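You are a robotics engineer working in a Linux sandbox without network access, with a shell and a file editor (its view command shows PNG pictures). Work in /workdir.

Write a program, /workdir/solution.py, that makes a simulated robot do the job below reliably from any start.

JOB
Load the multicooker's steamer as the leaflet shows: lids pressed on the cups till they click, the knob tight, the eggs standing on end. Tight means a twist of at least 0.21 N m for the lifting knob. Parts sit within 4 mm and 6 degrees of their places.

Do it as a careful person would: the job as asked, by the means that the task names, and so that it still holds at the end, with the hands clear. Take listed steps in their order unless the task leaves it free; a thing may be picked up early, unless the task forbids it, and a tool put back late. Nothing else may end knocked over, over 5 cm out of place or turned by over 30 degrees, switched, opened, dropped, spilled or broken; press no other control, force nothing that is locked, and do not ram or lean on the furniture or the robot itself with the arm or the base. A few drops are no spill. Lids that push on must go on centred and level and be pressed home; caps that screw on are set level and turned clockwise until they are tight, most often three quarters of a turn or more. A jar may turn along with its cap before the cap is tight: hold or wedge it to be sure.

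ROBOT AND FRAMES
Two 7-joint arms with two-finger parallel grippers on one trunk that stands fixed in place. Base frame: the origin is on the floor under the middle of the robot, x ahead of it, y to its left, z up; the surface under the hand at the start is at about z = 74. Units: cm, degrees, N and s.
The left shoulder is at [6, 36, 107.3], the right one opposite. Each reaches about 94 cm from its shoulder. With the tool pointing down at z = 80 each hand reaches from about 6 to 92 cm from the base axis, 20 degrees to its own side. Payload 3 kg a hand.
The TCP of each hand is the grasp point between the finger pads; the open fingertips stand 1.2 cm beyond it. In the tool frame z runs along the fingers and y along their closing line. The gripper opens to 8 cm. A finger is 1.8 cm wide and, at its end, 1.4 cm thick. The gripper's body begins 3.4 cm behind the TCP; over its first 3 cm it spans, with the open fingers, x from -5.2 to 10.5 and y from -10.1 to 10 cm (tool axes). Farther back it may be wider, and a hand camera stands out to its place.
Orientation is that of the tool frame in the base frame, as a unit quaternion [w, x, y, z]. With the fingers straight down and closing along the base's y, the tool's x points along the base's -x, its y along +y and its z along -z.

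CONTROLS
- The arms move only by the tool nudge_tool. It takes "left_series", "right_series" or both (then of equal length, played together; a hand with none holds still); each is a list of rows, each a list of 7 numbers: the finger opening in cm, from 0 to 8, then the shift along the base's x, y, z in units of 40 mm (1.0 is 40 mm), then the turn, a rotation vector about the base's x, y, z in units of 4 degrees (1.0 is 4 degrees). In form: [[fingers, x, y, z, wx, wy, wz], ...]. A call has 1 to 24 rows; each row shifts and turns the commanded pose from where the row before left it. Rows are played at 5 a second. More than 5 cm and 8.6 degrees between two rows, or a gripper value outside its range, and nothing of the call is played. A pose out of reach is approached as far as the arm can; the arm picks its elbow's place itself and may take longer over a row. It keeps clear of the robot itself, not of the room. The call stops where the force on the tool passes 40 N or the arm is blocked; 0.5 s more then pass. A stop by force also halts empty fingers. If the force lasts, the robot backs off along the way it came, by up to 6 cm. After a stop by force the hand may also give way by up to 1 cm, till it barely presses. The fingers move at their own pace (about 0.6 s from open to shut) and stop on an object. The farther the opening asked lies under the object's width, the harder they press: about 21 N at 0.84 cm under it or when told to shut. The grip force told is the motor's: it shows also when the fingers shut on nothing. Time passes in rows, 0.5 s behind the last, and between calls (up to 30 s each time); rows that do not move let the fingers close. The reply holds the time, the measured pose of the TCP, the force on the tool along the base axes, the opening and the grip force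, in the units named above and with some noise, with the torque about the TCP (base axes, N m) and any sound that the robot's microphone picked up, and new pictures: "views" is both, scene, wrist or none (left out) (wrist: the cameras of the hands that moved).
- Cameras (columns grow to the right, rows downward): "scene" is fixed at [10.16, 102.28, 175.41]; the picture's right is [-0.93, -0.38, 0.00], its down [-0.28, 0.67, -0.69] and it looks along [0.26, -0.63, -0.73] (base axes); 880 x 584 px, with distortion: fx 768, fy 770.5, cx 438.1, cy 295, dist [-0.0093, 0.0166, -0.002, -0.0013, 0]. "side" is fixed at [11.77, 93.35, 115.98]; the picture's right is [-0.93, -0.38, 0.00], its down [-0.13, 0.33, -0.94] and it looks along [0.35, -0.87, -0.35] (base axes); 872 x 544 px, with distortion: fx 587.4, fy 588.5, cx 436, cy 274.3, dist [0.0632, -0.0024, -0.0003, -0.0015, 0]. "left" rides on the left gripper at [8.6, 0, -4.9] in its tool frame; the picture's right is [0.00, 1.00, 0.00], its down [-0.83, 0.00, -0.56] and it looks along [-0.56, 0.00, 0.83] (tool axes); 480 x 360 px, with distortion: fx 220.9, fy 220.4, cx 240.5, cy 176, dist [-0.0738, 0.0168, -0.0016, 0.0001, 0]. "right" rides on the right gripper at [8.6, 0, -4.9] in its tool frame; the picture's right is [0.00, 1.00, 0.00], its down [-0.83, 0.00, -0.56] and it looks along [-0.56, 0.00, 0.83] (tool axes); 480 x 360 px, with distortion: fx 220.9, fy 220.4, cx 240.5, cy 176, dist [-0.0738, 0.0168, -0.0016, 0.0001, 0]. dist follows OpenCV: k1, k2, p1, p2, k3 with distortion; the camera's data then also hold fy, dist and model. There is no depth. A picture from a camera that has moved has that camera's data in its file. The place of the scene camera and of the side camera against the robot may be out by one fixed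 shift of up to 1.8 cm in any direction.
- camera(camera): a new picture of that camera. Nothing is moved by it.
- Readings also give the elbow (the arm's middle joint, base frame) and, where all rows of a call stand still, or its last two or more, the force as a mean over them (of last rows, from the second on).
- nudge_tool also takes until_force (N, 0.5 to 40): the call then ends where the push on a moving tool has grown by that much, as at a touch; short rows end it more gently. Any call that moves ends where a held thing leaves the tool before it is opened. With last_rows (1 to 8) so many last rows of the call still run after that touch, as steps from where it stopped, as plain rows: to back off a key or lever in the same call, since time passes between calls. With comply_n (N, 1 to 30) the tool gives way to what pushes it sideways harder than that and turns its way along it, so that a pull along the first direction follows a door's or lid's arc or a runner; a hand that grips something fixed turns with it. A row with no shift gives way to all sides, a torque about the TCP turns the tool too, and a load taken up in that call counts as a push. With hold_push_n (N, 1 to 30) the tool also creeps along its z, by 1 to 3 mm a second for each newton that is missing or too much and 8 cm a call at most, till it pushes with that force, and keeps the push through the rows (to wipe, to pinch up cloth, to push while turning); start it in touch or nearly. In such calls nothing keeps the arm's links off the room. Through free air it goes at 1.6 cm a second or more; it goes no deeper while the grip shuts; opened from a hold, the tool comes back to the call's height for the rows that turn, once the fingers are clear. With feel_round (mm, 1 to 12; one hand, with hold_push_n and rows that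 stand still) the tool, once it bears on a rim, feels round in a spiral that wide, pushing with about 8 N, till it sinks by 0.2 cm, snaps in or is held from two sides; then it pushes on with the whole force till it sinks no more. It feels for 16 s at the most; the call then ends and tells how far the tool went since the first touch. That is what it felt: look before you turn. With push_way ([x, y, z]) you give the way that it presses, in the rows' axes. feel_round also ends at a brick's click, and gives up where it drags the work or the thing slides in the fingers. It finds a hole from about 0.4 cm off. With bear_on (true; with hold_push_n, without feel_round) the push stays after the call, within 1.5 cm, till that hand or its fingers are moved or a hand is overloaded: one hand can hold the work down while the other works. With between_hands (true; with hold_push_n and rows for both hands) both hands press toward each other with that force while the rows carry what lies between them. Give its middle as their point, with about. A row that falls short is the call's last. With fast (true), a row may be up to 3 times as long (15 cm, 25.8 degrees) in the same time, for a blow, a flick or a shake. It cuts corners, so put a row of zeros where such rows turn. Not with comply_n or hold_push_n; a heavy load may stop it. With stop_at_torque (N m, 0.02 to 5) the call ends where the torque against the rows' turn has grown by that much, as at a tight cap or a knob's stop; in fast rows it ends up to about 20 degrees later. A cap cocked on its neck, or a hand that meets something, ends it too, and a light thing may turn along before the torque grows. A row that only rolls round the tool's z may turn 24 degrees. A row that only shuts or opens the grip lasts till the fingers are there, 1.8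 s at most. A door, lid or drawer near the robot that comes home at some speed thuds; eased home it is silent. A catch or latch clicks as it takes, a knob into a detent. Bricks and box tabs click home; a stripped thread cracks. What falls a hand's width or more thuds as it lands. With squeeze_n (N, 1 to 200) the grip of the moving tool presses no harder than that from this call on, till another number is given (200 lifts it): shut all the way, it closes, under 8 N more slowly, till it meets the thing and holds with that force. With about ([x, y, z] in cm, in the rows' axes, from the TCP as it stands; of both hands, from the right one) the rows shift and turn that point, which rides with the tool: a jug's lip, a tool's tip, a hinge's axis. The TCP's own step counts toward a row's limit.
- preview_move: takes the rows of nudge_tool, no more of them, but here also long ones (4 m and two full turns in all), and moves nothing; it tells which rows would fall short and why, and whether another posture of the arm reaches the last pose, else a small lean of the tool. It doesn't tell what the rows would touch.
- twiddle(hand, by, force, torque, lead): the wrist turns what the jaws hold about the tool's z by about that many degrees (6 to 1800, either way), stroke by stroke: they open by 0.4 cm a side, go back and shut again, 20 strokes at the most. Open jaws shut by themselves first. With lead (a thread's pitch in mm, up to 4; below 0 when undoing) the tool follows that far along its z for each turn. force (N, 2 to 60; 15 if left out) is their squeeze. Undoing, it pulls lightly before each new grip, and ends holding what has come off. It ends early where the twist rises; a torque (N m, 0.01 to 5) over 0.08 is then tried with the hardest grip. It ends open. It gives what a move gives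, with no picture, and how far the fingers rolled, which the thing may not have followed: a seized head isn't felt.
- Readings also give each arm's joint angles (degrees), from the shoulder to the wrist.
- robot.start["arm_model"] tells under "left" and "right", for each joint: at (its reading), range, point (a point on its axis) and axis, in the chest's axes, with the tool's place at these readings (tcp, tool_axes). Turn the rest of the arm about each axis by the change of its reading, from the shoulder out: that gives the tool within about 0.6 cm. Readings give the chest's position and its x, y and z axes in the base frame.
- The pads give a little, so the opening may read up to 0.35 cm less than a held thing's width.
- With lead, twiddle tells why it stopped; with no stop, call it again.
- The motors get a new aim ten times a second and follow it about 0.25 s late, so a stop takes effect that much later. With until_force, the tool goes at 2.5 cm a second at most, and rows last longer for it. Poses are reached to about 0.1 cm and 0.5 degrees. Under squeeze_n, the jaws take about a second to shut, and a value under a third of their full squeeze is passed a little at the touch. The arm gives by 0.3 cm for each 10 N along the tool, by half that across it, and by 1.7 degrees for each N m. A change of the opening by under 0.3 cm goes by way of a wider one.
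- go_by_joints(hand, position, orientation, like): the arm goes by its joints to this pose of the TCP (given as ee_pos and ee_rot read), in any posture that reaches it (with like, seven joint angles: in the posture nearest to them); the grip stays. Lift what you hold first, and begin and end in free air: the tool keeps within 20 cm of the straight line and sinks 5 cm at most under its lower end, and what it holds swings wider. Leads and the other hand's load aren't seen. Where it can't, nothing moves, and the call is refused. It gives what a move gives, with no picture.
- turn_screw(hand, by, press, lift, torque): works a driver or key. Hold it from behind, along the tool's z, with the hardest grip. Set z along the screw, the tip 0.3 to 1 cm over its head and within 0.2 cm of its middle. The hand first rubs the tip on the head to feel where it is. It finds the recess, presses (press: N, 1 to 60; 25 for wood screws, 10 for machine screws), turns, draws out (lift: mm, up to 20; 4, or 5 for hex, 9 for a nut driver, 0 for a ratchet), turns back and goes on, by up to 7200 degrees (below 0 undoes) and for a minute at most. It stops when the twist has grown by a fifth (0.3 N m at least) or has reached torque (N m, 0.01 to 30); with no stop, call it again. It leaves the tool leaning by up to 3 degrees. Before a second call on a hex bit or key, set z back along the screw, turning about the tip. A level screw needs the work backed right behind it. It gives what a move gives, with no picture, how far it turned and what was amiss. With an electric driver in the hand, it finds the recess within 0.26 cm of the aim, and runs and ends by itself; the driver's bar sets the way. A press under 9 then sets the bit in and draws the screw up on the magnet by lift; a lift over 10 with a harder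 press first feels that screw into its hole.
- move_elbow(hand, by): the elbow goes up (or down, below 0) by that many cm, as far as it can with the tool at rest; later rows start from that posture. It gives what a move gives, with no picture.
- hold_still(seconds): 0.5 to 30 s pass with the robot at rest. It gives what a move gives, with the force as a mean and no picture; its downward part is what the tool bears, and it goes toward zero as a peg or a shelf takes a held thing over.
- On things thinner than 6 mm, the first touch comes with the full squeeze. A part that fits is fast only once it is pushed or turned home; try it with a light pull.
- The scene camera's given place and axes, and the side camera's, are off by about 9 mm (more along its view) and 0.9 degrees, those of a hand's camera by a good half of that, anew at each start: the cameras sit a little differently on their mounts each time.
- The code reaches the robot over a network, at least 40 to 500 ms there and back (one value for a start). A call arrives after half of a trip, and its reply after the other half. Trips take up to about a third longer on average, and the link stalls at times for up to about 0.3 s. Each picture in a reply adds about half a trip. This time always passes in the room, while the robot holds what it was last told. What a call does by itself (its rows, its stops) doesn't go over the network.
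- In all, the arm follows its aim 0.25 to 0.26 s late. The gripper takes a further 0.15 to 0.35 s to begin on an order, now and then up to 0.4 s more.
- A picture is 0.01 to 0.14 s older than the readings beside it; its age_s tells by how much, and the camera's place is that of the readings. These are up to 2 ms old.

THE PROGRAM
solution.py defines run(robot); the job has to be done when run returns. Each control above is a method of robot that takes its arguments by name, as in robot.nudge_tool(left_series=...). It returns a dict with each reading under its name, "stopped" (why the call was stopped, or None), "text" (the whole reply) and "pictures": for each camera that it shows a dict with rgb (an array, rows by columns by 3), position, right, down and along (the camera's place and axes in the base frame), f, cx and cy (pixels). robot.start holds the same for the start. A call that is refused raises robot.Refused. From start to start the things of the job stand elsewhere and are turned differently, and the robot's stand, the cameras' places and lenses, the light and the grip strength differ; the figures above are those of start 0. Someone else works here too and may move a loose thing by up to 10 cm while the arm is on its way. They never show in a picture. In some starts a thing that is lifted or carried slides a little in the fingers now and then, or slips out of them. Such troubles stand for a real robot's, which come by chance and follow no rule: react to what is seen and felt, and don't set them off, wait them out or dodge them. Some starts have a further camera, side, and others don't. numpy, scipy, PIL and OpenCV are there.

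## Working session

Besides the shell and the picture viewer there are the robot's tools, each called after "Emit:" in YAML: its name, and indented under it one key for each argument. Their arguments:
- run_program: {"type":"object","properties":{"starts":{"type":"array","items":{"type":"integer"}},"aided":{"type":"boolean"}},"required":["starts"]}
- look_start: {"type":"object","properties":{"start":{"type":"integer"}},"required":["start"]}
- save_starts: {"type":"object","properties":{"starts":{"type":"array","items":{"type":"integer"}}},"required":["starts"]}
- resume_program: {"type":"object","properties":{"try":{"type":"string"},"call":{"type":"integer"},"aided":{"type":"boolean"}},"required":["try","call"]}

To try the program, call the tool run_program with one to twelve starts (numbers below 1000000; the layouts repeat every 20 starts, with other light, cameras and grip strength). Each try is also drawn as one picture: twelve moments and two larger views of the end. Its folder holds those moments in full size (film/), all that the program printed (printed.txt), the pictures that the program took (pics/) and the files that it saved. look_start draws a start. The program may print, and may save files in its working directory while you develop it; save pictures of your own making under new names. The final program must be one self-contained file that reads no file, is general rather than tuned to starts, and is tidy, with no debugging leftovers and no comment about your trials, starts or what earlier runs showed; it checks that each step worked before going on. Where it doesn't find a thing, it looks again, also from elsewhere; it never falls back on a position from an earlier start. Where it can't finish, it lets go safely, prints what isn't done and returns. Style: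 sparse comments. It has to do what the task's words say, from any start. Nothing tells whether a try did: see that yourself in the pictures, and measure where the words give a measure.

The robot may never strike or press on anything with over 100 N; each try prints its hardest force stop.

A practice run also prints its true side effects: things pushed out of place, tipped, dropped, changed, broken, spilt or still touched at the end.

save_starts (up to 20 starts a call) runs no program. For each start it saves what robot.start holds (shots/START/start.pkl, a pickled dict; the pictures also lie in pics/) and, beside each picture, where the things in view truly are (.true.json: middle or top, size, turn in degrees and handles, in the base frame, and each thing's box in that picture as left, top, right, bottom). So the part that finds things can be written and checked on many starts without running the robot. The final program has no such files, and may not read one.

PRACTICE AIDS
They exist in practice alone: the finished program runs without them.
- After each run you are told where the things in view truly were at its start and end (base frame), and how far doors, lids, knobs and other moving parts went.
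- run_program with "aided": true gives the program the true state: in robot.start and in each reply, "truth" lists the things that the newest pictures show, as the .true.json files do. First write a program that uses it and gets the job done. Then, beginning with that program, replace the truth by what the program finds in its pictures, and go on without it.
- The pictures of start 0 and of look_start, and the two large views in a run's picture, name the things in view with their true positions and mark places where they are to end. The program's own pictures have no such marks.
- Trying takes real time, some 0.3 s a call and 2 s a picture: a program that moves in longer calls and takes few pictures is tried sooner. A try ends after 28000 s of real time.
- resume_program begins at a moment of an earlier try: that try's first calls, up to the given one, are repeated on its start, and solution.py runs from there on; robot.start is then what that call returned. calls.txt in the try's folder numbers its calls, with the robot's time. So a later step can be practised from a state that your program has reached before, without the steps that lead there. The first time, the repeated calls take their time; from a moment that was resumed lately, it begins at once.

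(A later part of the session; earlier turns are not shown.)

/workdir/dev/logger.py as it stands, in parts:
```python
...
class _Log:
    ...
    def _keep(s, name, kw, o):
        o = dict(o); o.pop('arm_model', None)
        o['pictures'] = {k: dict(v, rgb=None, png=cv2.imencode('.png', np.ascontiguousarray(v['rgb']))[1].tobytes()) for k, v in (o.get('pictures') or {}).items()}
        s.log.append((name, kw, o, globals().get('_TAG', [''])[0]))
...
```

Emit:
run_program:
  starts: [0,1,2,3,4,5,6,7,8,9]
  aided: true

```text
start 0: the program ran to its end; ended at 12 s after 4 calls; force stops 0; side effects: none; picture: runs/013_start0/film.png
truly, at the start (base frame, cm): steamer base middle [49.8, 4.0, 79.7], turned -41.0 degrees; pudding cup middle [29.7, 19.4, 76.1], turned 39.0 degrees; pudding cup middle [35.5, 52.2, 76.1], turned -6.0 degrees; pudding cup middle [32.2, 40.8, 76.1], turned 28.0 degrees; pudding cup middle [37.2, 30.2, 76.1], turned -125.0 degrees; spacer sleeve middle [54.5, 47.0, 77.4], turned 78.0 degrees; egg rack middle [52.5, 33.6, 75.0], turned -91.0 degrees; brown egg middle [45.6, -18.7, 77.5], turned -91.0 degrees; brown egg middle [45.5, -25.5, 77.5], turned -91.0 degrees; brown egg middle [45.4, -32.3, 77.5], turned -91.0 degrees; brown egg middle [52.4, -18.8, 77.5], turned -91.0 degrees; brown egg middle [52.3, -25.6, 77.5], turned -91.0 degrees; brown egg middle [52.2, -32.4, 77.5], turned -91.0 degrees; cup lid middle [26.5, -12.5, 75.1], turned -19.0 degrees; cup lid middle [28.9, -22.5, 75.1], turned -120.0 degrees; cup lid middle [29.5, 4.5, 75.1], turned 147.0 degrees
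truly, at the end (base frame, cm): steamer base middle [49.8, 4.0, 79.7], turned -41.0 degrees; pudding cup middle [29.7, 19.4, 76.1], turned 39.0 degrees; pudding cup middle [35.5, 52.2, 76.1], turned -6.0 degrees; pudding cup middle [32.2, 40.8, 76.1], turned 28.0 degrees; pudding cup middle [37.2, 30.2, 76.1], turned -125.0 degrees; spacer sleeve middle [54.5, 47.0, 77.4], turned 78.0 degrees; egg rack middle [52.5, 33.6, 75.0], turned -91.0 degrees; brown egg middle [45.6, -18.7, 77.5], turned -91.0 degrees; brown egg middle [45.5, -25.5, 77.5], turned -91.0 degrees; brown egg middle [45.4, -32.3, 77.5], turned -91.0 degrees; brown egg middle [52.4, -18.8, 77.5], turned -91.0 degrees; brown egg middle [52.3, -25.6, 77.5], turned -91.0 degrees; brown egg middle [52.2, -32.4, 77.5], turned -91.0 degrees; cup lid middle [26.5, -12.5, 75.1], turned -19.0 degrees; cup lid middle [28.9, -22.5, 75.1], turned -120.0 degrees; cup lid middle [29.5, 4.5, 75.1], turned 147.0 degrees
None [39.9, 44.01, 106.0] [39.94, -14.04, 106.08] 3.0
None [40.03, 14.02, 105.99] [39.95, -44.01, 105.88] 6.1
None [60.04, 14.12, 106.05] [60.04, -41.9, 106.04] 8.7
None [59.96, 42.01, 106.02] [59.99, -14.04, 105.98] 11.5

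start 1: the program ran to its end; ended at 11 s after 4 calls; force stops 0; side effects: none; picture: runs/013_start1/film.png
truly, at the start (base frame, cm): steamer base middle [51.7, 8.8, 79.7], turned -85.0 degrees; pudding cup middle [35.8, 18.8, 76.1], turned 156.0 degrees; pudding cup middle [35.7, 53.8, 76.1], turned 92.0 degrees; pudding cup middle [35.6, 35.6, 76.1], turned 29.0 degrees; pudding cup middle [37.7, 44.7, 76.1], turned -102.0 degrees; spacer sleeve middle [25.9, 34.1, 77.4], turned -28.0 degrees; egg rack middle [55.4, 35.5, 75.0], turned 139.0 degrees; brown egg middle [52.2, -7.8, 77.5], turned -102.0 degrees; brown egg middle [50.9, -14.5, 77.5], turned -102.0 degrees; brown egg middle [49.5, -21.1, 77.5], turned -102.0 degrees; brown egg middle [58.9, -9.2, 77.5], turned -102.0 degrees; brown egg middle [57.5, -15.9, 77.5], turned -102.0 degrees; brown egg middle [56.2, -22.5, 77.5], turned -102.0 degrees; cup lid middle [29.9, -6.7, 75.1], turned -103.0 degrees; cup lid middle [29.3, -18.4, 75.1], turned -109.0 degrees; cup lid middle [33.6, 5.7, 75.1], turned 4.0 degrees
truly, at the end (base frame, cm): steamer base middle [51.7, 8.8, 79.7], turned -85.0 degrees; pudding cup middle [35.8, 18.8, 76.1], turned 156.0 degrees; pudding cup middle [35.7, 53.8, 76.1], turned 92.0 degrees; pudding cup middle [35.6, 35.6, 76.1], turned 29.0 degrees; pudding cup middle [37.7, 44.7, 76.1], turned -102.0 degrees; spacer sleeve middle [25.9, 34.1, 77.4], turned -28.0 degrees; egg rack middle [55.4, 35.5, 75.0], turned 139.0 degrees; brown egg middle [52.2, -7.8, 77.5], turned -102.0 degrees; brown egg middle [50.9, -14.5, 77.5], turned -102.0 degrees; brown egg middle [49.5, -21.1, 77.5], turned -102.0 degrees; brown egg middle [58.9, -9.2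, 77.5], turned -102.0 degrees; brown egg middle [57.5, -15.9, 77.5], turned -102.0 degrees; brown egg middle [56.2, -22.5, 77.5], turned -102.0 degrees; cup lid middle [29.9, -6.7, 75.1], turned -103.0 degrees; cup lid middle [29.3, -18.4, 75.1], turned -109.0 degrees; cup lid middle [33.6, 5.7, 75.1], turned 4.0 degrees
None [39.93, 43.83, 105.9] [39.93, -14.1, 106.39] 2.6
None [40.34, 14.49, 106.21] [39.91, -44.13, 105.26] 5.4
None [59.65, 13.83, 105.74] [60.25, -41.86, 106.38] 7.8
None [60.04, 42.0, 106.25] [59.86, -14.06, 105.85] 10.5

start 2: the program ran to its end; ended at 13 s after 4 calls; force stops 0; side effects: none; picture: runs/013_start2/film.png
truly, at the start (base frame, cm): steamer base middle [49.6, 5.9, 79.7], turned -90.0 degrees; pudding cup middle [40.8, 47.6, 76.1], turned 49.0 degrees; pudding cup middle [31.9, 32.6, 76.1], turned 89.0 degrees; pudding cup middle [33.5, 7.9, 76.1], turned 120.0 degrees; pudding cup middle [33.0, 20.3, 76.1], turned -86.0 degrees; spacer sleeve middle [52.0, 19.3, 77.4], turned 33.0 degrees; egg rack middle [57.5, 38.9, 75.0], turned 81.0 degrees; brown egg middle [52.9, -17.7, 77.5], turned -59.0 degrees; brown egg middle [56.3, -23.5, 77.5], turned -59.0 degrees; brown egg middle [59.8, -29.4, 77.5], turned -59.0 degrees; brown egg middle [58.7, -14.2, 77.5], turned -59.0 degrees; brown egg middle [62.2, -20.1, 77.5], turned -59.0 degrees; brown egg middle [65.7, -25.9, 77.5], turned -59.0 degrees; cup lid middle [29.3, -3.8, 75.1], turned -139.0 degrees; cup lid middle [32.3, -16.2, 75.1], turned -72.0 degrees; cup lid middle [40.7, -9.5, 75.1], turned 0.0 degrees
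truly, at the end (base frame, cm): steamer base middle [49.6, 5.9, 79.7], turned -90.0 degrees; pudding cup middle [40.8, 47.6, 76.1], turned 49.0 degrees; pudding cup middle [31.9, 32.6, 76.1], turned 89.0 degrees; pudding cup middle [33.5, 7.9, 76.1], turned 120.0 degrees; pudding cup middle [33.0, 20.3, 76.1], turned -86.0 degrees; spacer sleeve middle [52.0, 19.3, 77.4], turned 33.0 degrees; egg rack middle [57.5, 38.9, 75.0], turned 81.0 degrees; brown egg middle [52.9, -17.7, 77.5], turned -59.0 degrees; brown egg middle [56.3, -23.5, 77.5], turned -59.0 degrees; brown egg middle [59.8, -29.4, 77.5], turned -59.0 degrees; brown egg middle [58.7, -14.2, 77.5], turned -59.0 degrees; brown egg middle [62.2, -20.1, 77.5], turned -59.0 degrees; brown egg middle [65.7, -25.9, 77.5], turned -59.0 degrees; cup lid middle [29.3, -3.8, 75.1], turned -139.0 degrees; cup lid middle [32.3, -16.2, 75.1], turned -72.0 degrees; cup lid middle [40.7, -9.5, 75.1], turned 0.0 degrees
None [39.96, 44.01, 105.99] [39.89, -14.2, 105.97] 3.0
None [40.05, 13.89, 105.81] [40.18, -44.0, 105.89] 6.4
None [60.02, 14.14, 106.14] [59.82, -41.96, 106.14] 9.1
None [59.76, 41.89, 106.06] [59.98, -13.78, 105.97] 12.3

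start 3: the program ran to its end; ended at 13 s after 4 calls; force stops 0; side effects: none; picture: runs/013_start3/film.png
truly, at the start (base frame, cm): steamer base middle [47.0, 11.1, 79.7], turned 89.0 degrees; pudding cup middle [29.6, 19.1, 76.1], turned -41.0 degrees; pudding cup middle [29.8, 43.7, 76.1], turned 132.0 degrees; pudding cup middle [46.3, 27.9, 76.1], turned 156.0 degrees; pudding cup middle [32.6, 34.8, 76.1], turned -65.0 degrees; spacer sleeve middle [41.0, 44.9, 77.4], turned -139.0 degrees; egg rack middle [61.3, 39.2, 75.0], turned 175.0 degrees; brown egg middle [48.8, -5.2, 77.5], turned -90.0 degrees; brown egg middle [48.9, -12.0, 77.5], turned -90.0 degrees; brown egg middle [49.0, -18.8, 77.5], turned -90.0 degrees; brown egg middle [55.6, -5.2, 77.5], turned -90.0 degrees; brown egg middle [55.7, -12.0, 77.5], turned -90.0 degrees; brown egg middle [55.8, -18.8, 77.5], turned -90.0 degrees; cup lid middle [34.7, -6.8, 75.1], turned 90.0 degrees; cup lid middle [26.7, -14.9, 75.1], turned -103.0 degrees; cup lid middle [31.0, 3.1, 75.1], turned -2.0 degrees
truly, at the end (base frame, cm): steamer base middle [47.0, 11.1, 79.7], turned 89.0 degrees; pudding cup middle [29.6, 19.1, 76.1], turned -41.0 degrees; pudding cup middle [29.8, 43.7, 76.1], turned 132.0 degrees; pudding cup middle [46.3, 27.9, 76.1], turned 156.0 degrees; pudding cup middle [32.6, 34.8, 76.1], turned -65.0 degrees; spacer sleeve middle [41.0, 44.9, 77.4], turned -139.0 degrees; egg rack middle [61.3, 39.2, 75.0], turned 175.0 degrees; brown egg middle [48.8, -5.2, 77.5], turned -90.0 degrees; brown egg middle [48.9, -12.0, 77.5], turned -90.0 degrees; brown egg middle [49.0, -18.8, 77.5], turned -90.0 degrees; brown egg middle [55.6, -5.2, 77.5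], turned -90.0 degrees; brown egg middle [55.7, -12.0, 77.5], turned -90.0 degrees; brown egg middle [55.8, -18.8, 77.5], turned -90.0 degrees; cup lid middle [34.7, -6.8, 75.1], turned 90.0 degrees; cup lid middle [26.7, -14.9, 75.1], turned -103.0 degrees; cup lid middle [31.0, 3.1, 75.1], turned -2.0 degrees
None [40.11, 44.02, 106.05] [39.87, -13.93, 105.9] 3.1
None [40.33, 13.92, 106.0] [39.85, -43.84, 105.89] 6.3
None [59.66, 14.16, 105.89] [60.42, -42.05, 106.19] 9.1
None [60.01, 41.81, 106.03] [60.23, -14.05, 106.04] 12.3

start 4: the program ran to its end; ended at 11 s after 4 calls; force stops 0; side effects: none; picture: runs/013_start4/film.png
truly, at the start (base frame, cm): steamer base middle [62.6, 9.9, 79.7], turned -155.0 degrees; pudding cup middle [35.7, 17.1, 76.1], turned -151.0 degrees; pudding cup middle [48.8, 29.1, 76.1], turned -145.0 degrees; pudding cup middle [45.2, 17.8, 76.1], turned 61.0 degrees; pudding cup middle [45.0, 48.3, 76.1], turned -118.0 degrees; spacer sleeve middle [42.9, 6.5, 77.4], turned 79.0 degrees; egg rack middle [72.1, 41.1, 75.0], turned 30.0 degrees; brown egg middle [60.2, -11.8, 77.5], turned -82.0 degrees; brown egg middle [61.2, -18.5, 77.5], turned -82.0 degrees; brown egg middle [62.1, -25.3, 77.5], turned -82.0 degrees; brown egg middle [66.9, -10.9, 77.5], turned -82.0 degrees; brown egg middle [67.9, -17.6, 77.5], turned -82.0 degrees; brown egg middle [47.6, -40.3, 76.8], turned -110.0 degrees; cup lid middle [39.3, -13.0, 75.1], turned -101.0 degrees; cup lid middle [38.8, -23.5, 75.1], turned -114.0 degrees; cup lid middle [50.1, -11.0, 75.1], turned 55.0 degrees
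truly, at the end (base frame, cm): steamer base middle [62.6, 9.9, 79.7], turned -155.0 degrees; pudding cup middle [35.7, 17.1, 76.1], turned -151.0 degrees; pudding cup middle [48.8, 29.1, 76.1], turned -145.0 degrees; pudding cup middle [45.2, 17.8, 76.1], turned 61.0 degrees; pudding cup middle [45.0, 48.3, 76.1], turned -118.0 degrees; spacer sleeve middle [42.9, 6.5, 77.4], turned 79.0 degrees; egg rack middle [72.1, 41.1, 75.0], turned 30.0 degrees; brown egg middle [60.2, -11.8, 77.5], turned -82.0 degrees; brown egg middle [61.2, -18.5, 77.5], turned -82.0 degrees; brown egg middle [62.1, -25.3, 77.5], turned -82.0 degrees; brown egg middle [66.9, -10.9, 77.5], turned -82.0 degrees; brown egg middle [67.9, -17.6, 77.5], turned -82.0 degrees; brown egg middle [47.6, -40.3, 76.8], turned -110.0 degrees; cup lid middle [39.3, -13.0, 75.1], turned -101.0 degrees; cup lid middle [38.8, -23.5, 75.1], turned -114.0 degrees; cup lid middle [50.1, -11.0, 75.1], turned 55.0 degrees
None [39.77, 43.98, 106.14] [40.02, -13.87, 106.12] 3.0
None [40.14, 13.9, 105.81] [40.03, -44.12, 105.95] 5.9
None [60.02, 13.9, 106.2] [59.98, -41.81, 105.91] 8.2
None [59.89, 42.06, 106.0] [60.17, -14.18, 106.02] 11.0

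start 5: the program ran to its end; ended at 11 s after 4 calls; force stops 0; side effects: none; picture: runs/013_start5/film.png
truly, at the start (base frame, cm): steamer base middle [48.5, 4.7, 79.7], turned -91.0 degrees; pudding cup middle [36.0, 30.1, 76.1], turned 168.0 degrees; pudding cup middle [28.0, 39.1, 76.1], turned 100.0 degrees; pudding cup middle [28.4, 12.9, 76.1], turned 49.0 degrees; pudding cup middle [29.5, 51.4, 76.1], turned -142.0 degrees; spacer sleeve middle [27.1, 27.0, 77.4], turned 93.0 degrees; egg rack middle [51.9, 41.6, 75.0], turned 104.0 degrees; brown egg middle [53.7, -11.5, 77.5], turned -91.0 degrees; brown egg middle [53.5, -18.3, 77.5], turned -91.0 degrees; brown egg middle [53.4, -25.1, 77.5], turned -91.0 degrees; brown egg middle [60.5, -11.6, 77.5], turned -91.0 degrees; brown egg middle [60.3, -18.4, 77.5], turned -91.0 degrees; brown egg middle [57.4, -36.4, 76.8], turned 58.0 degrees; cup lid middle [28.5, -3.1, 75.1], turned -99.0 degrees; cup lid middle [28.9, -20.6, 75.1], turned 95.0 degrees; cup lid middle [33.4, -11.6, 75.1], turned -75.0 degrees
truly, at the end (base frame, cm): steamer base middle [48.5, 4.7, 79.7], turned -91.0 degrees; pudding cup middle [36.0, 30.1, 76.1], turned 168.0 degrees; pudding cup middle [28.0, 39.1, 76.1], turned 100.0 degrees; pudding cup middle [28.4, 12.9, 76.1], turned 49.0 degrees; pudding cup middle [29.5, 51.4, 76.1], turned -142.0 degrees; spacer sleeve middle [27.1, 27.0, 77.4], turned 93.0 degrees; egg rack middle [51.9, 41.6, 75.0], turned 104.0 degrees; brown egg middle [53.7, -11.5, 77.5], turned -91.0 degrees; brown egg middle [53.5, -18.3, 77.5], turned -91.0 degrees; brown egg middle [53.4, -25.1, 77.5], turned -91.0 degrees; brown egg middle [60.5, -11.6, 77.5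], turned -91.0 degrees; brown egg middle [60.3, -18.4, 77.5], turned -91.0 degrees; brown egg middle [57.4, -36.4, 76.8], turned 58.0 degrees; cup lid middle [28.5, -3.1, 75.1], turned -99.0 degrees; cup lid middle [28.9, -20.6, 75.1], turned 95.0 degrees; cup lid middle [33.4, -11.6, 75.1], turned -75.0 degrees
None [40.04, 43.87, 105.81] [40.39, -14.2, 105.92] 2.8
None [40.38, 14.12, 105.78] [39.65, -43.97, 106.0] 5.5
None [60.02, 14.34, 106.31] [60.21, -42.04, 106.2] 7.9
None [59.58, 41.95, 106.28] [59.77, -14.06, 105.88] 10.6

start 6: the program ran to its end; ended at 12 s after 4 calls; force stops 0; side effects: none; picture: runs/013_start6/film.png
truly, at the start (base frame, cm): steamer base middle [60.2, 15.6, 79.7], turned -129.0 degrees; pudding cup middle [45.6, 33.3, 76.1], turned -94.0 degrees; pudding cup middle [37.2, 27.4, 76.1], turned 76.0 degrees; pudding cup middle [41.8, 14.9, 76.1], turned 55.0 degrees; pudding cup middle [37.3, 49.8, 76.1], turned -88.0 degrees; spacer sleeve middle [48.2, 44.9, 77.4], turned -113.0 degrees; egg rack middle [62.7, 44.9, 75.0], turned 13.0 degrees; brown egg middle [57.9, -9.2, 77.5], turned -90.0 degrees; brown egg middle [57.9, -16.0, 77.5], turned -90.0 degrees; brown egg middle [57.9, -22.8, 77.5], turned -90.0 degrees; brown egg middle [64.7, -9.2, 77.5], turned -90.0 degrees; brown egg middle [64.7, -16.0, 77.5], turned -90.0 degrees; brown egg middle [76.8, -26.2, 76.8], turned -111.0 degrees; cup lid middle [48.2, -6.4, 75.1], turned -110.0 degrees; cup lid middle [38.0, -11.8, 75.1], turned -63.0 degrees; cup lid middle [34.9, -1.6, 75.1], turned -102.0 degrees
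truly, at the end (base frame, cm): steamer base middle [60.2, 15.6, 79.7], turned -129.0 degrees; pudding cup middle [45.6, 33.3, 76.1], turned -94.0 degrees; pudding cup middle [37.2, 27.4, 76.1], turned 76.0 degrees; pudding cup middle [41.8, 14.9, 76.1], turned 55.0 degrees; pudding cup middle [37.3, 49.8, 76.1], turned -88.0 degrees; spacer sleeve middle [48.2, 44.9, 77.4], turned -113.0 degrees; egg rack middle [62.7, 44.9, 75.0], turned 13.0 degrees; brown egg middle [57.9, -9.2, 77.5], turned -90.0 degrees; brown egg middle [57.9, -16.0, 77.5], turned -90.0 degrees; brown egg middle [57.9, -22.8, 77.5], turned -90.0 degrees; brown egg middle [64.7, -9.2, 77.5], turned -90.0 degrees; brown egg middle [64.7, -16.0, 77.5], turned -90.0 degrees; brown egg middle [76.8, -26.2, 76.8], turned -111.0 degrees; cup lid middle [48.2, -6.4, 75.1], turned -110.0 degrees; cup lid middle [38.0, -11.8, 75.1], turned -63.0 degrees; cup lid middle [34.9, -1.6, 75.1], turned -102.0 degrees
None [40.02, 43.9, 105.77] [40.05, -13.97, 105.94] 2.8
None [40.15, 14.09, 106.21] [39.86, -44.08, 106.25] 5.8
None [59.93, 13.92, 106.01] [60.11, -41.95, 105.83] 8.5
None [60.03, 42.04, 105.95] [60.08, -13.93, 106.08] 11.5

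start 7: the program ran to its end; ended at 11 s after 4 calls; force stops 0; side effects: none; picture: runs/013_start7/film.png
truly, at the start (base frame, cm): steamer base middle [57.6, 18.3, 79.7], turned 175.0 degrees; pudding cup middle [33.0, 37.3, 76.1], turned 94.0 degrees; pudding cup middle [34.3, 47.1, 76.1], turned -176.0 degrees; pudding cup middle [32.8, 12.4, 76.1], turned -115.0 degrees; pudding cup middle [42.1, 15.5, 76.1], turned 131.0 degrees; spacer sleeve middle [39.2, 34.9, 77.4], turned 110.0 degrees; egg rack middle [55.3, 44.2, 75.0], turned -113.0 degrees; brown egg middle [51.4, -14.5, 77.5], turned -70.0 degrees; brown egg middle [53.7, -20.8, 77.5], turned -70.0 degrees; brown egg middle [56.1, -27.2, 77.5], turned -70.0 degrees; brown egg middle [57.8, -12.1, 77.5], turned -70.0 degrees; brown egg middle [60.1, -18.5, 77.5], turned -70.0 degrees; brown egg middle [62.5, -24.9, 77.5], turned -70.0 degrees; cup lid middle [30.0, -7.1, 75.1], turned -54.0 degrees; cup lid middle [31.9, -19.2, 75.1], turned -69.0 degrees; cup lid middle [39.1, 3.5, 75.1], turned 128.0 degrees
truly, at the end (base frame, cm): steamer base middle [57.6, 18.3, 79.7], turned 175.0 degrees; pudding cup middle [33.0, 37.3, 76.1], turned 94.0 degrees; pudding cup middle [34.3, 47.1, 76.1], turned -176.0 degrees; pudding cup middle [32.8, 12.4, 76.1], turned -115.0 degrees; pudding cup middle [42.1, 15.5, 76.1], turned 131.0 degrees; spacer sleeve middle [39.2, 34.9, 77.4], turned 110.0 degrees; egg rack middle [55.3, 44.2, 75.0], turned -113.0 degrees; brown egg middle [51.4, -14.5, 77.5], turned -70.0 degrees; brown egg middle [53.7, -20.8, 77.5], turned -70.0 degrees; brown egg middle [56.1, -27.2, 77.5], turned -70.0 degrees; brown egg middle [57.8,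 -12.1, 77.5], turned -70.0 degrees; brown egg middle [60.1, -18.5, 77.5], turned -70.0 degrees; brown egg middle [62.5, -24.9, 77.5], turned -70.0 degrees; cup lid middle [30.0, -7.1, 75.1], turned -54.0 degrees; cup lid middle [31.9, -19.2, 75.1], turned -69.0 degrees; cup lid middle [39.1, 3.5, 75.1], turned 128.0 degrees
None [39.93, 43.96, 105.93] [39.83, -14.0, 106.0] 2.7
None [40.11, 14.01, 106.08] [40.11, -43.95, 105.88] 5.8
None [60.03, 13.89, 105.97] [60.02, -41.97, 106.16] 8.2
None [60.06, 42.04, 106.09] [59.96, -13.97, 105.95] 11.1

start 8: the program ran to its end; ended at 11 s after 4 calls; force stops 0; side effects: none; picture: runs/013_start8/film.png
truly, at the start (base frame, cm): steamer base middle [54.7, 2.8, 79.7], turned 0.0 degrees; pudding cup middle [38.6, -4.6, 76.1], turned 162.0 degrees; pudding cup middle [30.7, 26.0, 76.1], turned -43.0 degrees; pudding cup middle [34.6, 35.1, 76.1], turned 94.0 degrees; pudding cup middle [41.0, 19.8, 76.1], turned 148.0 degrees; spacer sleeve middle [45.5, 48.3, 77.4], turned 124.0 degrees; egg rack middle [59.2, 33.2, 75.0], turned -159.0 degrees; brown egg middle [54.9, -13.4, 77.5], turned -116.0 degrees; brown egg middle [51.9, -19.5, 77.5], turned -116.0 degrees; brown egg middle [48.9, -25.6, 77.5], turned -116.0 degrees; brown egg middle [61.0, -16.4, 77.5], turned -116.0 degrees; brown egg middle [58.0, -22.5, 77.5], turned -116.0 degrees; brown egg middle [47.7, -38.3, 76.8], turned -11.0 degrees; cup lid middle [29.2, -5.3, 75.1], turned 172.0 degrees; cup lid middle [28.9, -23.9, 75.1], turned -127.0 degrees; cup lid middle [34.6, -13.7, 75.1], turned -78.0 degrees
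truly, at the end (base frame, cm): steamer base middle [54.7, 2.8, 79.7], turned 0.0 degrees; pudding cup middle [38.6, -4.6, 76.1], turned 162.0 degrees; pudding cup middle [30.7, 26.0, 76.1], turned -43.0 degrees; pudding cup middle [34.6, 35.1, 76.1], turned 94.0 degrees; pudding cup middle [41.0, 19.8, 76.1], turned 148.0 degrees; spacer sleeve middle [45.5, 48.3, 77.4], turned 124.0 degrees; egg rack middle [59.2, 33.2, 75.0], turned -159.0 degrees; brown egg middle [54.9, -13.4, 77.5], turned -116.0 degrees; brown egg middle [51.9, -19.5, 77.5], turned -116.0 degrees; brown egg middle [48.9, -25.6, 77.5], turned -116.0 degrees; brown egg middle [61.0, -16.4, 77.5], turned -116.0 degrees; brown egg middle [58.0, -22.5, 77.5], turned -116.0 degrees; brown egg middle [47.7, -38.3, 76.8], turned -11.0 degrees; cup lid middle [29.2, -5.3, 75.1], turned 172.0 degrees; cup lid middle [28.9, -23.9, 75.1], turned -127.0 degrees; cup lid middle [34.6, -13.7, 75.1], turned -78.0 degrees
None [40.14, 43.99, 106.11] [40.06, -13.95, 105.99] 3.3
None [39.84, 14.2, 106.12] [40.19, -44.18, 105.92] 5.9
None [60.19, 13.93, 106.07] [59.87, -41.73, 105.94] 8.2
None [59.95, 41.85, 105.66] [59.82, -14.35, 105.85] 10.9

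start 9: the program ran to its end; ended at 14 s after 4 calls; force stops 0; side effects: none; picture: runs/013_start9/film.png
truly, at the start (base frame, cm): steamer base middle [54.9, 0.0, 79.7], turned 78.0 degrees; pudding cup middle [38.1, 5.4, 76.1], turned 17.0 degrees; pudding cup middle [26.0, 21.6, 76.1], turned 93.0 degrees; pudding cup middle [34.2, 17.7, 76.1], turned -64.0 degrees; pudding cup middle [40.5, 41.8, 76.1], turned 81.0 degrees; spacer sleeve middle [29.7, 6.5, 77.4], turned -24.0 degrees; egg rack middle [52.6, 25.7, 75.0], turned 102.0 degrees; brown egg middle [53.2, -17.0, 77.5], turned -103.0 degrees; brown egg middle [51.7, -23.6, 77.5], turned -103.0 degrees; brown egg middle [50.1, -30.2, 77.5], turned -103.0 degrees; brown egg middle [59.9, -18.5, 77.5], turned -103.0 degrees; brown egg middle [58.3, -25.2, 77.5], turned -103.0 degrees; brown egg middle [44.4, -40.6, 76.8], turned -94.0 degrees; cup lid middle [36.0, -17.8, 75.1], turned -77.0 degrees; cup lid middle [27.4, -23.2, 75.1], turned -120.0 degrees; cup lid middle [31.8, -5.6, 75.1], turned -19.0 degrees
truly, at the end (base frame, cm): steamer base middle [54.9, 0.0, 79.7], turned 78.0 degrees; pudding cup middle [38.1, 5.4, 76.1], turned 17.0 degrees; pudding cup middle [26.0, 21.6, 76.1], turned 93.0 degrees; pudding cup middle [34.2, 17.7, 76.1], turned -64.0 degrees; pudding cup middle [40.5, 41.8, 76.1], turned 81.0 degrees; spacer sleeve middle [29.7, 6.5, 77.4], turned -24.0 degrees; egg rack middle [52.6, 25.7, 75.0], turned 102.0 degrees; brown egg middle [53.2, -17.0, 77.5], turned -103.0 degrees; brown egg middle [51.7, -23.6, 77.5], turned -103.0 degrees; brown egg middle [50.1, -30.2, 77.5], turned -103.0 degrees; brown egg middle [59.9, -18.5,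 77.5], turned -103.0 degrees; brown egg middle [58.3, -25.2, 77.5], turned -103.0 degrees; brown egg middle [44.4, -40.6, 76.8], turned -94.0 degrees; cup lid middle [36.0, -17.8, 75.1], turned -77.0 degrees; cup lid middle [27.4, -23.2, 75.1], turned -120.0 degrees; cup lid middle [31.8, -5.6, 75.1], turned -19.0 degrees
None [40.1, 43.98, 105.97] [40.1, -13.93, 106.09] 3.1
None [39.8, 13.72, 105.82] [39.89, -43.95, 105.96] 6.7
None [60.13, 14.16, 105.9] [60.14, -42.17, 105.92] 9.7
None [59.96, 42.25, 106.2] [59.95, -13.93, 106.12] 13.0
```

Emit:
run_program:
  starts: [10,31,12,13,15,17]
  aided: true

```text
start 10: the program ran to its end; ended at 12 s after 4 calls; force stops 0; side effects: none; picture: runs/014_start10/film.png
truly, at the start (base frame, cm): steamer base middle [70.9, 12.7, 79.7], turned 17.0 degrees; pudding cup middle [42.5, 11.5, 76.1], turned 168.0 degrees; pudding cup middle [53.1, 47.6, 76.1], turned 140.0 degrees; pudding cup middle [47.3, 21.2, 76.1], turned -90.0 degrees; pudding cup middle [43.1, 32.1, 76.1], turned -179.0 degrees; spacer sleeve middle [52.6, 39.4, 77.4], turned -174.0 degrees; egg rack middle [77.5, 36.8, 75.0], turned 86.0 degrees; brown egg middle [66.3, -12.4, 77.5], turned -100.0 degrees; brown egg middle [65.1, -19.1, 77.5], turned -100.0 degrees; brown egg middle [63.9, -25.8, 77.5], turned -100.0 degrees; brown egg middle [73.0, -13.6, 77.5], turned -100.0 degrees; brown egg middle [71.8, -20.3, 77.5], turned -100.0 degrees; brown egg middle [65.5, -43.2, 76.2], turned -78.0 degrees; cup lid middle [41.3, -1.7, 75.1], turned 50.0 degrees; cup lid middle [42.8, -12.8, 75.1], turned -75.0 degrees; cup lid middle [50.8, -3.3, 75.1], turned 135.0 degrees
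truly, at the end (base frame, cm): steamer base middle [70.9, 12.7, 79.7], turned 17.0 degrees; pudding cup middle [42.5, 11.5, 76.1], turned 168.0 degrees; pudding cup middle [53.1, 47.6, 76.1], turned 140.0 degrees; pudding cup middle [47.3, 21.2, 76.1], turned -90.0 degrees; pudding cup middle [43.1, 32.1, 76.1], turned -179.0 degrees; spacer sleeve middle [52.6, 39.4, 77.4], turned -174.0 degrees; egg rack middle [77.5, 36.8, 75.0], turned 86.0 degrees; brown egg middle [66.3, -12.4, 77.5], turned -100.0 degrees; brown egg middle [65.1, -19.1, 77.5], turned -100.0 degrees; brown egg middle [63.9, -25.8, 77.5], turned -100.0 degrees; brown egg middle [73.0, -13.6, 77.5], turned -100.0 degrees; brown egg middle [71.8, -20.3, 77.5], turned -100.0 degrees; brown egg middle [65.5, -43.2, 76.2], turned -78.0 degrees; cup lid middle [41.3, -1.7, 75.1], turned 50.0 degrees; cup lid middle [42.8, -12.8, 75.1], turned -75.0 degrees; cup lid middle [50.8, -3.3, 75.1], turned 135.0 degrees
None [39.93, 44.13, 106.24] [39.99, -13.78, 106.01] 3.2
None [39.88, 13.71, 105.73] [39.68, -44.22, 105.94] 6.3
None [60.11, 14.29, 106.17] [60.22, -41.8, 106.18] 8.9
None [59.98, 41.83, 105.93] [60.1, -14.35, 105.37] 11.7

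start 31: the program ran to its end; ended at 11 s after 4 calls; force stops 0; side effects: none; picture: runs/014_start31/film.png
truly, at the start (base frame, cm): steamer base middle [52.2, 5.5, 79.7], turned 142.0 degrees; pudding cup middle [24.7, 18.3, 76.1], turned 74.0 degrees; pudding cup middle [28.0, 34.7, 76.1], turned 17.0 degrees; pudding cup middle [32.9, 13.4, 76.1], turned 10.0 degrees; pudding cup middle [35.9, 51.7, 76.1], turned 21.0 degrees; spacer sleeve middle [45.6, 42.2, 77.4], turned -76.0 degrees; egg rack middle [63.1, 31.3, 75.0], turned 12.0 degrees; brown egg middle [47.9, -14.2, 77.5], turned -90.0 degrees; brown egg middle [47.9, -21.0, 77.5], turned -90.0 degrees; brown egg middle [47.9, -27.8, 77.5], turned -90.0 degrees; brown egg middle [54.7, -14.2, 77.5], turned -90.0 degrees; brown egg middle [54.7, -21.0, 77.5], turned -90.0 degrees; brown egg middle [44.6, -34.6, 76.8], turned 167.0 degrees; cup lid middle [36.9, -13.1, 75.1], turned -97.0 degrees; cup lid middle [27.0, -20.0, 75.1], turned -69.0 degrees; cup lid middle [34.2, 5.2, 75.1], turned -110.0 degrees
truly, at the end (base frame, cm): steamer base middle [52.2, 5.5, 79.7], turned 142.0 degrees; pudding cup middle [24.7, 18.3, 76.1], turned 74.0 degrees; pudding cup middle [28.0, 34.7, 76.1], turned 17.0 degrees; pudding cup middle [32.9, 13.4, 76.1], turned 10.0 degrees; pudding cup middle [35.9, 51.7, 76.1], turned 21.0 degrees; spacer sleeve middle [45.6, 42.2, 77.4], turned -76.0 degrees; egg rack middle [63.1, 31.3, 75.0], turned 12.0 degrees; brown egg middle [47.9, -14.2, 77.5], turned -90.0 degrees; brown egg middle [47.9, -21.0, 77.5], turned -90.0 degrees; brown egg middle [47.9, -27.8, 77.5], turned -90.0 degrees; brown egg middle [54.7, -14.2, 77.5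], turned -90.0 degrees; brown egg middle [54.7, -21.0, 77.5], turned -90.0 degrees; brown egg middle [44.6, -34.6, 76.8], turned 167.0 degrees; cup lid middle [36.9, -13.1, 75.1], turned -97.0 degrees; cup lid middle [27.0, -20.0, 75.1], turned -69.0 degrees; cup lid middle [34.2, 5.2, 75.1], turned -110.0 degrees
None [39.88, 44.06, 106.13] [40.06, -14.01, 105.99] 2.9
None [40.1, 13.7, 105.64] [39.9, -44.17, 105.97] 5.8
None [59.99, 14.16, 106.27] [60.11, -41.79, 105.98] 8.2
None [60.09, 42.16, 105.88] [59.82, -14.13, 106.05] 10.8

start 12: the program ran to its end; ended at 10 s after 4 calls; force stops 0; side effects: none; picture: runs/014_start12/film.png
truly, at the start (base frame, cm): steamer base middle [76.6, 14.5, 79.7], turned -160.0 degrees; pudding cup middle [60.1, 55.6, 76.1], turned -14.0 degrees; pudding cup middle [61.7, 43.3, 76.1], turned -169.0 degrees; pudding cup middle [58.9, 24.5, 76.1], turned -3.0 degrees; pudding cup middle [66.3, 34.3, 76.1], turned -81.0 degrees; spacer sleeve middle [57.9, 13.0, 77.4], turned -171.0 degrees; egg rack middle [82.6, 41.8, 75.0], turned 168.0 degrees; brown egg middle [73.8, -2.6, 77.5], turned -94.0 degrees; brown egg middle [73.3, -9.4, 77.5], turned -94.0 degrees; brown egg middle [72.8, -16.2, 77.5], turned -94.0 degrees; brown egg middle [80.6, -3.1, 77.5], turned -94.0 degrees; brown egg middle [80.1, -9.9, 77.5], turned -94.0 degrees; brown egg middle [65.4, -30.2, 76.8], turned 116.0 degrees; cup lid middle [53.8, -1.4, 75.1], turned 179.0 degrees; cup lid middle [53.0, -11.4, 75.1], turned -110.0 degrees; cup lid middle [62.7, -2.0, 75.1], turned 172.0 degrees
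truly, at the end (base frame, cm): steamer base middle [76.6, 14.5, 79.7], turned -160.0 degrees; pudding cup middle [60.1, 55.6, 76.1], turned -14.0 degrees; pudding cup middle [61.7, 43.3, 76.1], turned -169.0 degrees; pudding cup middle [58.9, 24.5, 76.1], turned -3.0 degrees; pudding cup middle [66.3, 34.3, 76.1], turned -81.0 degrees; spacer sleeve middle [57.9, 13.0, 77.4], turned -171.0 degrees; egg rack middle [82.6, 41.8, 75.0], turned 168.0 degrees; brown egg middle [73.8, -2.6, 77.5], turned -94.0 degrees; brown egg middle [73.3, -9.4, 77.5], turned -94.0 degrees; brown egg middle [72.8, -16.2, 77.5], turned -94.0 degrees; brown egg middle [80.6, -3.1, 77.5], turned -94.0 degrees; brown egg middle [80.1, -9.9, 77.5], turned -94.0 degrees; brown egg middle [65.4, -30.2, 76.8], turned 116.0 degrees; cup lid middle [53.8, -1.4, 75.1], turned 179.0 degrees; cup lid middle [53.0, -11.4, 75.1], turned -110.0 degrees; cup lid middle [62.7, -2.0, 75.1], turned 172.0 degrees
None [39.9, 43.96, 106.18] [39.97, -13.89, 105.92] 2.3
None [40.1, 13.98, 105.81] [40.08, -44.16, 106.11] 5.0
None [60.12, 14.03, 106.13] [60.03, -42.0, 106.07] 7.2
None [60.02, 41.9, 105.94] [59.79, -13.96, 105.95] 9.9

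start 13: the program ran to its end; ended at 13 s after 4 calls; force stops 0; side effects: none; picture: runs/014_start13/film.png
truly, at the start (base frame, cm): steamer base middle [33.5, -7.4, 79.7], turned -93.0 degrees; pudding cup middle [31.8, 11.9, 76.1], turned -87.0 degrees; pudding cup middle [42.8, 38.9, 76.1], turned -9.0 degrees; pudding cup middle [24.6, 23.5, 76.1], turned -7.0 degrees; pudding cup middle [34.9, 20.6, 76.1], turned -128.0 degrees; spacer sleeve middle [24.8, 6.4, 77.4], turned 110.0 degrees; egg rack middle [57.7, 18.8, 75.0], turned -172.0 degrees; brown egg middle [50.5, -12.8, 77.5], turned -69.0 degrees; brown egg middle [52.9, -19.2, 77.5], turned -69.0 degrees; brown egg middle [55.2, -25.6, 77.5], turned -69.0 degrees; brown egg middle [56.8, -10.5, 77.5], turned -69.0 degrees; brown egg middle [59.2, -16.8, 77.5], turned -69.0 degrees; brown egg middle [61.6, -23.2, 77.5], turned -69.0 degrees; cup lid middle [27.3, -22.1, 75.1], turned -77.0 degrees; cup lid middle [27.0, -32.9, 75.1], turned -90.0 degrees; cup lid middle [39.1, -22.6, 75.1], turned -146.0 degrees
truly, at the end (base frame, cm): steamer base middle [33.5, -7.4, 79.7], turned -93.0 degrees; pudding cup middle [31.8, 11.9, 76.1], turned -87.0 degrees; pudding cup middle [42.8, 38.9, 76.1], turned -9.0 degrees; pudding cup middle [24.6, 23.5, 76.1], turned -7.0 degrees; pudding cup middle [34.9, 20.6, 76.1], turned -128.0 degrees; spacer sleeve middle [24.8, 6.4, 77.4], turned 110.0 degrees; egg rack middle [57.7, 18.8, 75.0], turned -172.0 degrees; brown egg middle [50.5, -12.8, 77.5], turned -69.0 degrees; brown egg middle [52.9, -19.2, 77.5], turned -69.0 degrees; brown egg middle [55.2, -25.6, 77.5], turned -69.0 degrees; brown egg middle [56.8,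 -10.5, 77.5], turned -69.0 degrees; brown egg middle [59.2, -16.8, 77.5], turned -69.0 degrees; brown egg middle [61.6, -23.2, 77.5], turned -69.0 degrees; cup lid middle [27.3, -22.1, 75.1], turned -77.0 degrees; cup lid middle [27.0, -32.9, 75.1], turned -90.0 degrees; cup lid middle [39.1, -22.6, 75.1], turned -146.0 degrees
None [40.29, 43.96, 105.98] [39.98, -13.85, 106.18] 3.6
None [39.52, 13.93, 105.98] [40.13, -44.2, 105.86] 6.8
None [60.18, 14.06, 106.08] [59.92, -41.99, 105.96] 9.4
None [59.79, 41.9, 106.03] [60.26, -13.69, 106.11] 12.4

start 15: the program ran to its end; ended at 13 s after 4 calls; force stops 0; side effects: none; picture: runs/014_start15/film.png
truly, at the start (base frame, cm): steamer base middle [71.0, 11.4, 79.7], turned -69.0 degrees; pudding cup middle [44.6, 48.9, 76.1], turned -176.0 degrees; pudding cup middle [53.2, 47.5, 76.1], turned -90.0 degrees; pudding cup middle [49.3, 14.1, 76.1], turned -135.0 degrees; pudding cup middle [45.4, 34.1, 76.1], turned -96.0 degrees; spacer sleeve middle [51.5, 55.9, 77.4], turned -137.0 degrees; egg rack middle [70.0, 40.8, 75.0], turned 19.0 degrees; brown egg middle [61.8, -7.5, 77.5], turned -93.0 degrees; brown egg middle [61.4, -14.2, 77.5], turned -93.0 degrees; brown egg middle [61.1, -21.0, 77.5], turned -93.0 degrees; brown egg middle [68.6, -7.8, 77.5], turned -93.0 degrees; brown egg middle [68.2, -14.6, 77.5], turned -93.0 degrees; brown egg middle [67.9, -21.4, 77.5], turned -93.0 degrees; cup lid middle [42.9, -1.8, 75.1], turned 46.0 degrees; cup lid middle [42.9, -13.5, 75.1], turned -105.0 degrees; cup lid middle [51.9, 2.1, 75.1], turned -106.0 degrees
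truly, at the end (base frame, cm): steamer base middle [71.0, 11.4, 79.7], turned -69.0 degrees; pudding cup middle [44.6, 48.9, 76.1], turned -176.0 degrees; pudding cup middle [53.2, 47.5, 76.1], turned -90.0 degrees; pudding cup middle [49.3, 14.1, 76.1], turned -135.0 degrees; pudding cup middle [45.4, 34.1, 76.1], turned -96.0 degrees; spacer sleeve middle [51.5, 55.9, 77.4], turned -137.0 degrees; egg rack middle [70.0, 40.8, 75.0], turned 19.0 degrees; brown egg middle [61.8, -7.5, 77.5], turned -93.0 degrees; brown egg middle [61.4, -14.2, 77.5], turned -93.0 degrees; brown egg middle [61.1, -21.0, 77.5], turned -93.0 degrees; brown egg middle [68.6, -7.8, 77.5], turned -93.0 degrees; brown egg middle [68.2, -14.6, 77.5], turned -93.0 degrees; brown egg middle [67.9, -21.4, 77.5], turned -93.0 degrees; cup lid middle [42.9, -1.8, 75.1], turned 46.0 degrees; cup lid middle [42.9, -13.5, 75.1], turned -105.0 degrees; cup lid middle [51.9, 2.1, 75.1], turned -106.0 degrees
None [40.1, 43.86, 106.14] [40.04, -14.1, 105.9] 3.1
None [39.77, 14.1, 106.03] [39.99, -43.97, 106.01] 6.3
None [59.99, 13.88, 106.04] [59.91, -42.14, 106.13] 9.1
None [60.14, 41.96, 105.64] [59.96, -13.68, 105.88] 12.2

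start 17: the program ran to its end; ended at 11 s after 4 calls; force stops 0; side effects: none; picture: runs/014_start17/film.png
truly, at the start (base frame, cm): steamer base middle [54.3, 10.0, 79.7], turned -90.0 degrees; pudding cup middle [38.8, 20.3, 76.1], turned -115.0 degrees; pudding cup middle [42.6, 43.9, 76.1], turned 28.0 degrees; pudding cup middle [46.8, 24.8, 76.1], turned -97.0 degrees; pudding cup middle [42.0, 35.4, 76.1], turned -82.0 degrees; spacer sleeve middle [59.0, 44.5, 77.4], turned -132.0 degrees; egg rack middle [61.6, 30.7, 75.0], turned -5.0 degrees; brown egg middle [57.6, -6.2, 77.5], turned -85.0 degrees; brown egg middle [58.2, -13.0, 77.5], turned -85.0 degrees; brown egg middle [58.8, -19.8, 77.5], turned -85.0 degrees; brown egg middle [64.4, -5.6, 77.5], turned -85.0 degrees; brown egg middle [65.0, -12.4, 77.5], turned -85.0 degrees; brown egg middle [76.5, -23.9, 76.8], turned -138.0 degrees; cup lid middle [37.2, -8.0, 75.1], turned -79.0 degrees; cup lid middle [38.3, -20.6, 75.1], turned -99.0 degrees; cup lid middle [40.1, 8.0, 75.1], turned -97.0 degrees
truly, at the end (base frame, cm): steamer base middle [54.3, 10.0, 79.7], turned -90.0 degrees; pudding cup middle [38.8, 20.3, 76.1], turned -115.0 degrees; pudding cup middle [42.6, 43.9, 76.1], turned 28.0 degrees; pudding cup middle [46.8, 24.8, 76.1], turned -97.0 degrees; pudding cup middle [42.0, 35.4, 76.1], turned -82.0 degrees; spacer sleeve middle [59.0, 44.5, 77.4], turned -132.0 degrees; egg rack middle [61.6, 30.7, 75.0], turned -5.0 degrees; brown egg middle [57.6, -6.2, 77.5], turned -85.0 degrees; brown egg middle [58.2, -13.0, 77.5], turned -85.0 degrees; brown egg middle [58.8, -19.8, 77.5], turned -85.0 degrees; brown egg middle [64.4, -5.6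, 77.5], turned -85.0 degrees; brown egg middle [65.0, -12.4, 77.5], turned -85.0 degrees; brown egg middle [76.5, -23.9, 76.8], turned -138.0 degrees; cup lid middle [37.2, -8.0, 75.1], turned -79.0 degrees; cup lid middle [38.3, -20.6, 75.1], turned -99.0 degrees; cup lid middle [40.1, 8.0, 75.1], turned -97.0 degrees
None [40.03, 44.06, 105.88] [40.0, -14.05, 106.05] 2.8
None [39.86, 13.92, 106.18] [40.03, -43.91, 106.01] 5.6
None [60.15, 13.97, 106.01] [60.07, -42.03, 105.95] 8.0
None [59.96, 41.99, 106.04] [59.86, -13.98, 106.09] 10.8
```

```bash
cd /workdir; cat > dev/lg.py <<'E'
import pickle,cv2,numpy as np,glob
def load(run):
    L=pickle.load(open(f'{run}/log.pkl','rb'))
    for n,kw,o,tag in L:
        for k,v in o['pictures'].items():
            v['rgb']=cv2.imdecode(np.frombuffer(v.pop('png'),np.uint8),1)
    return L
def sheet(ims,out,cols=4,scale=1.,labels=None):
    ims=[cv2.resize(np.ascontiguousarray(i if i.ndim==3 else np.dstack([i]*3)),None,fx=scale,fy=scale,interpolation=cv2.INTER_AREA if scale<1 else cv2.INTER_CUBIC) for i in ims]
    h=max(i.shape[0] for i in ims); w=max(i.shape[1] for i in ims)
    M=np.zeros(((len(ims)+cols-1)//cols*h,cols*w,3),np.uint8)
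    for k,i in enumerate(ims):
        if labels: cv2.putText(i,str(labels[k]),(3,13),0,.45,(255,255,0),1)
        M[k//cols*h:k//cols*h+i.shape[0],k%cols*w:k%cols*w+i.shape[1]]=i
    cv2.imwrite(out,M[...,::-1])
E
python3 - <<'E'
import sys; sys.path.insert(0,'dev')
from lg import *
ims=[]
for r in('013_start5','014_start10'):
    L=load('runs/'+r)
    for h in('left','right'):
        ims+=[o['pictures'][h]['rgb'] for n,kw,o,t in L[1:]]
sheet(ims,'view/a.png',4,1)
E
```

```text
(no output)
```

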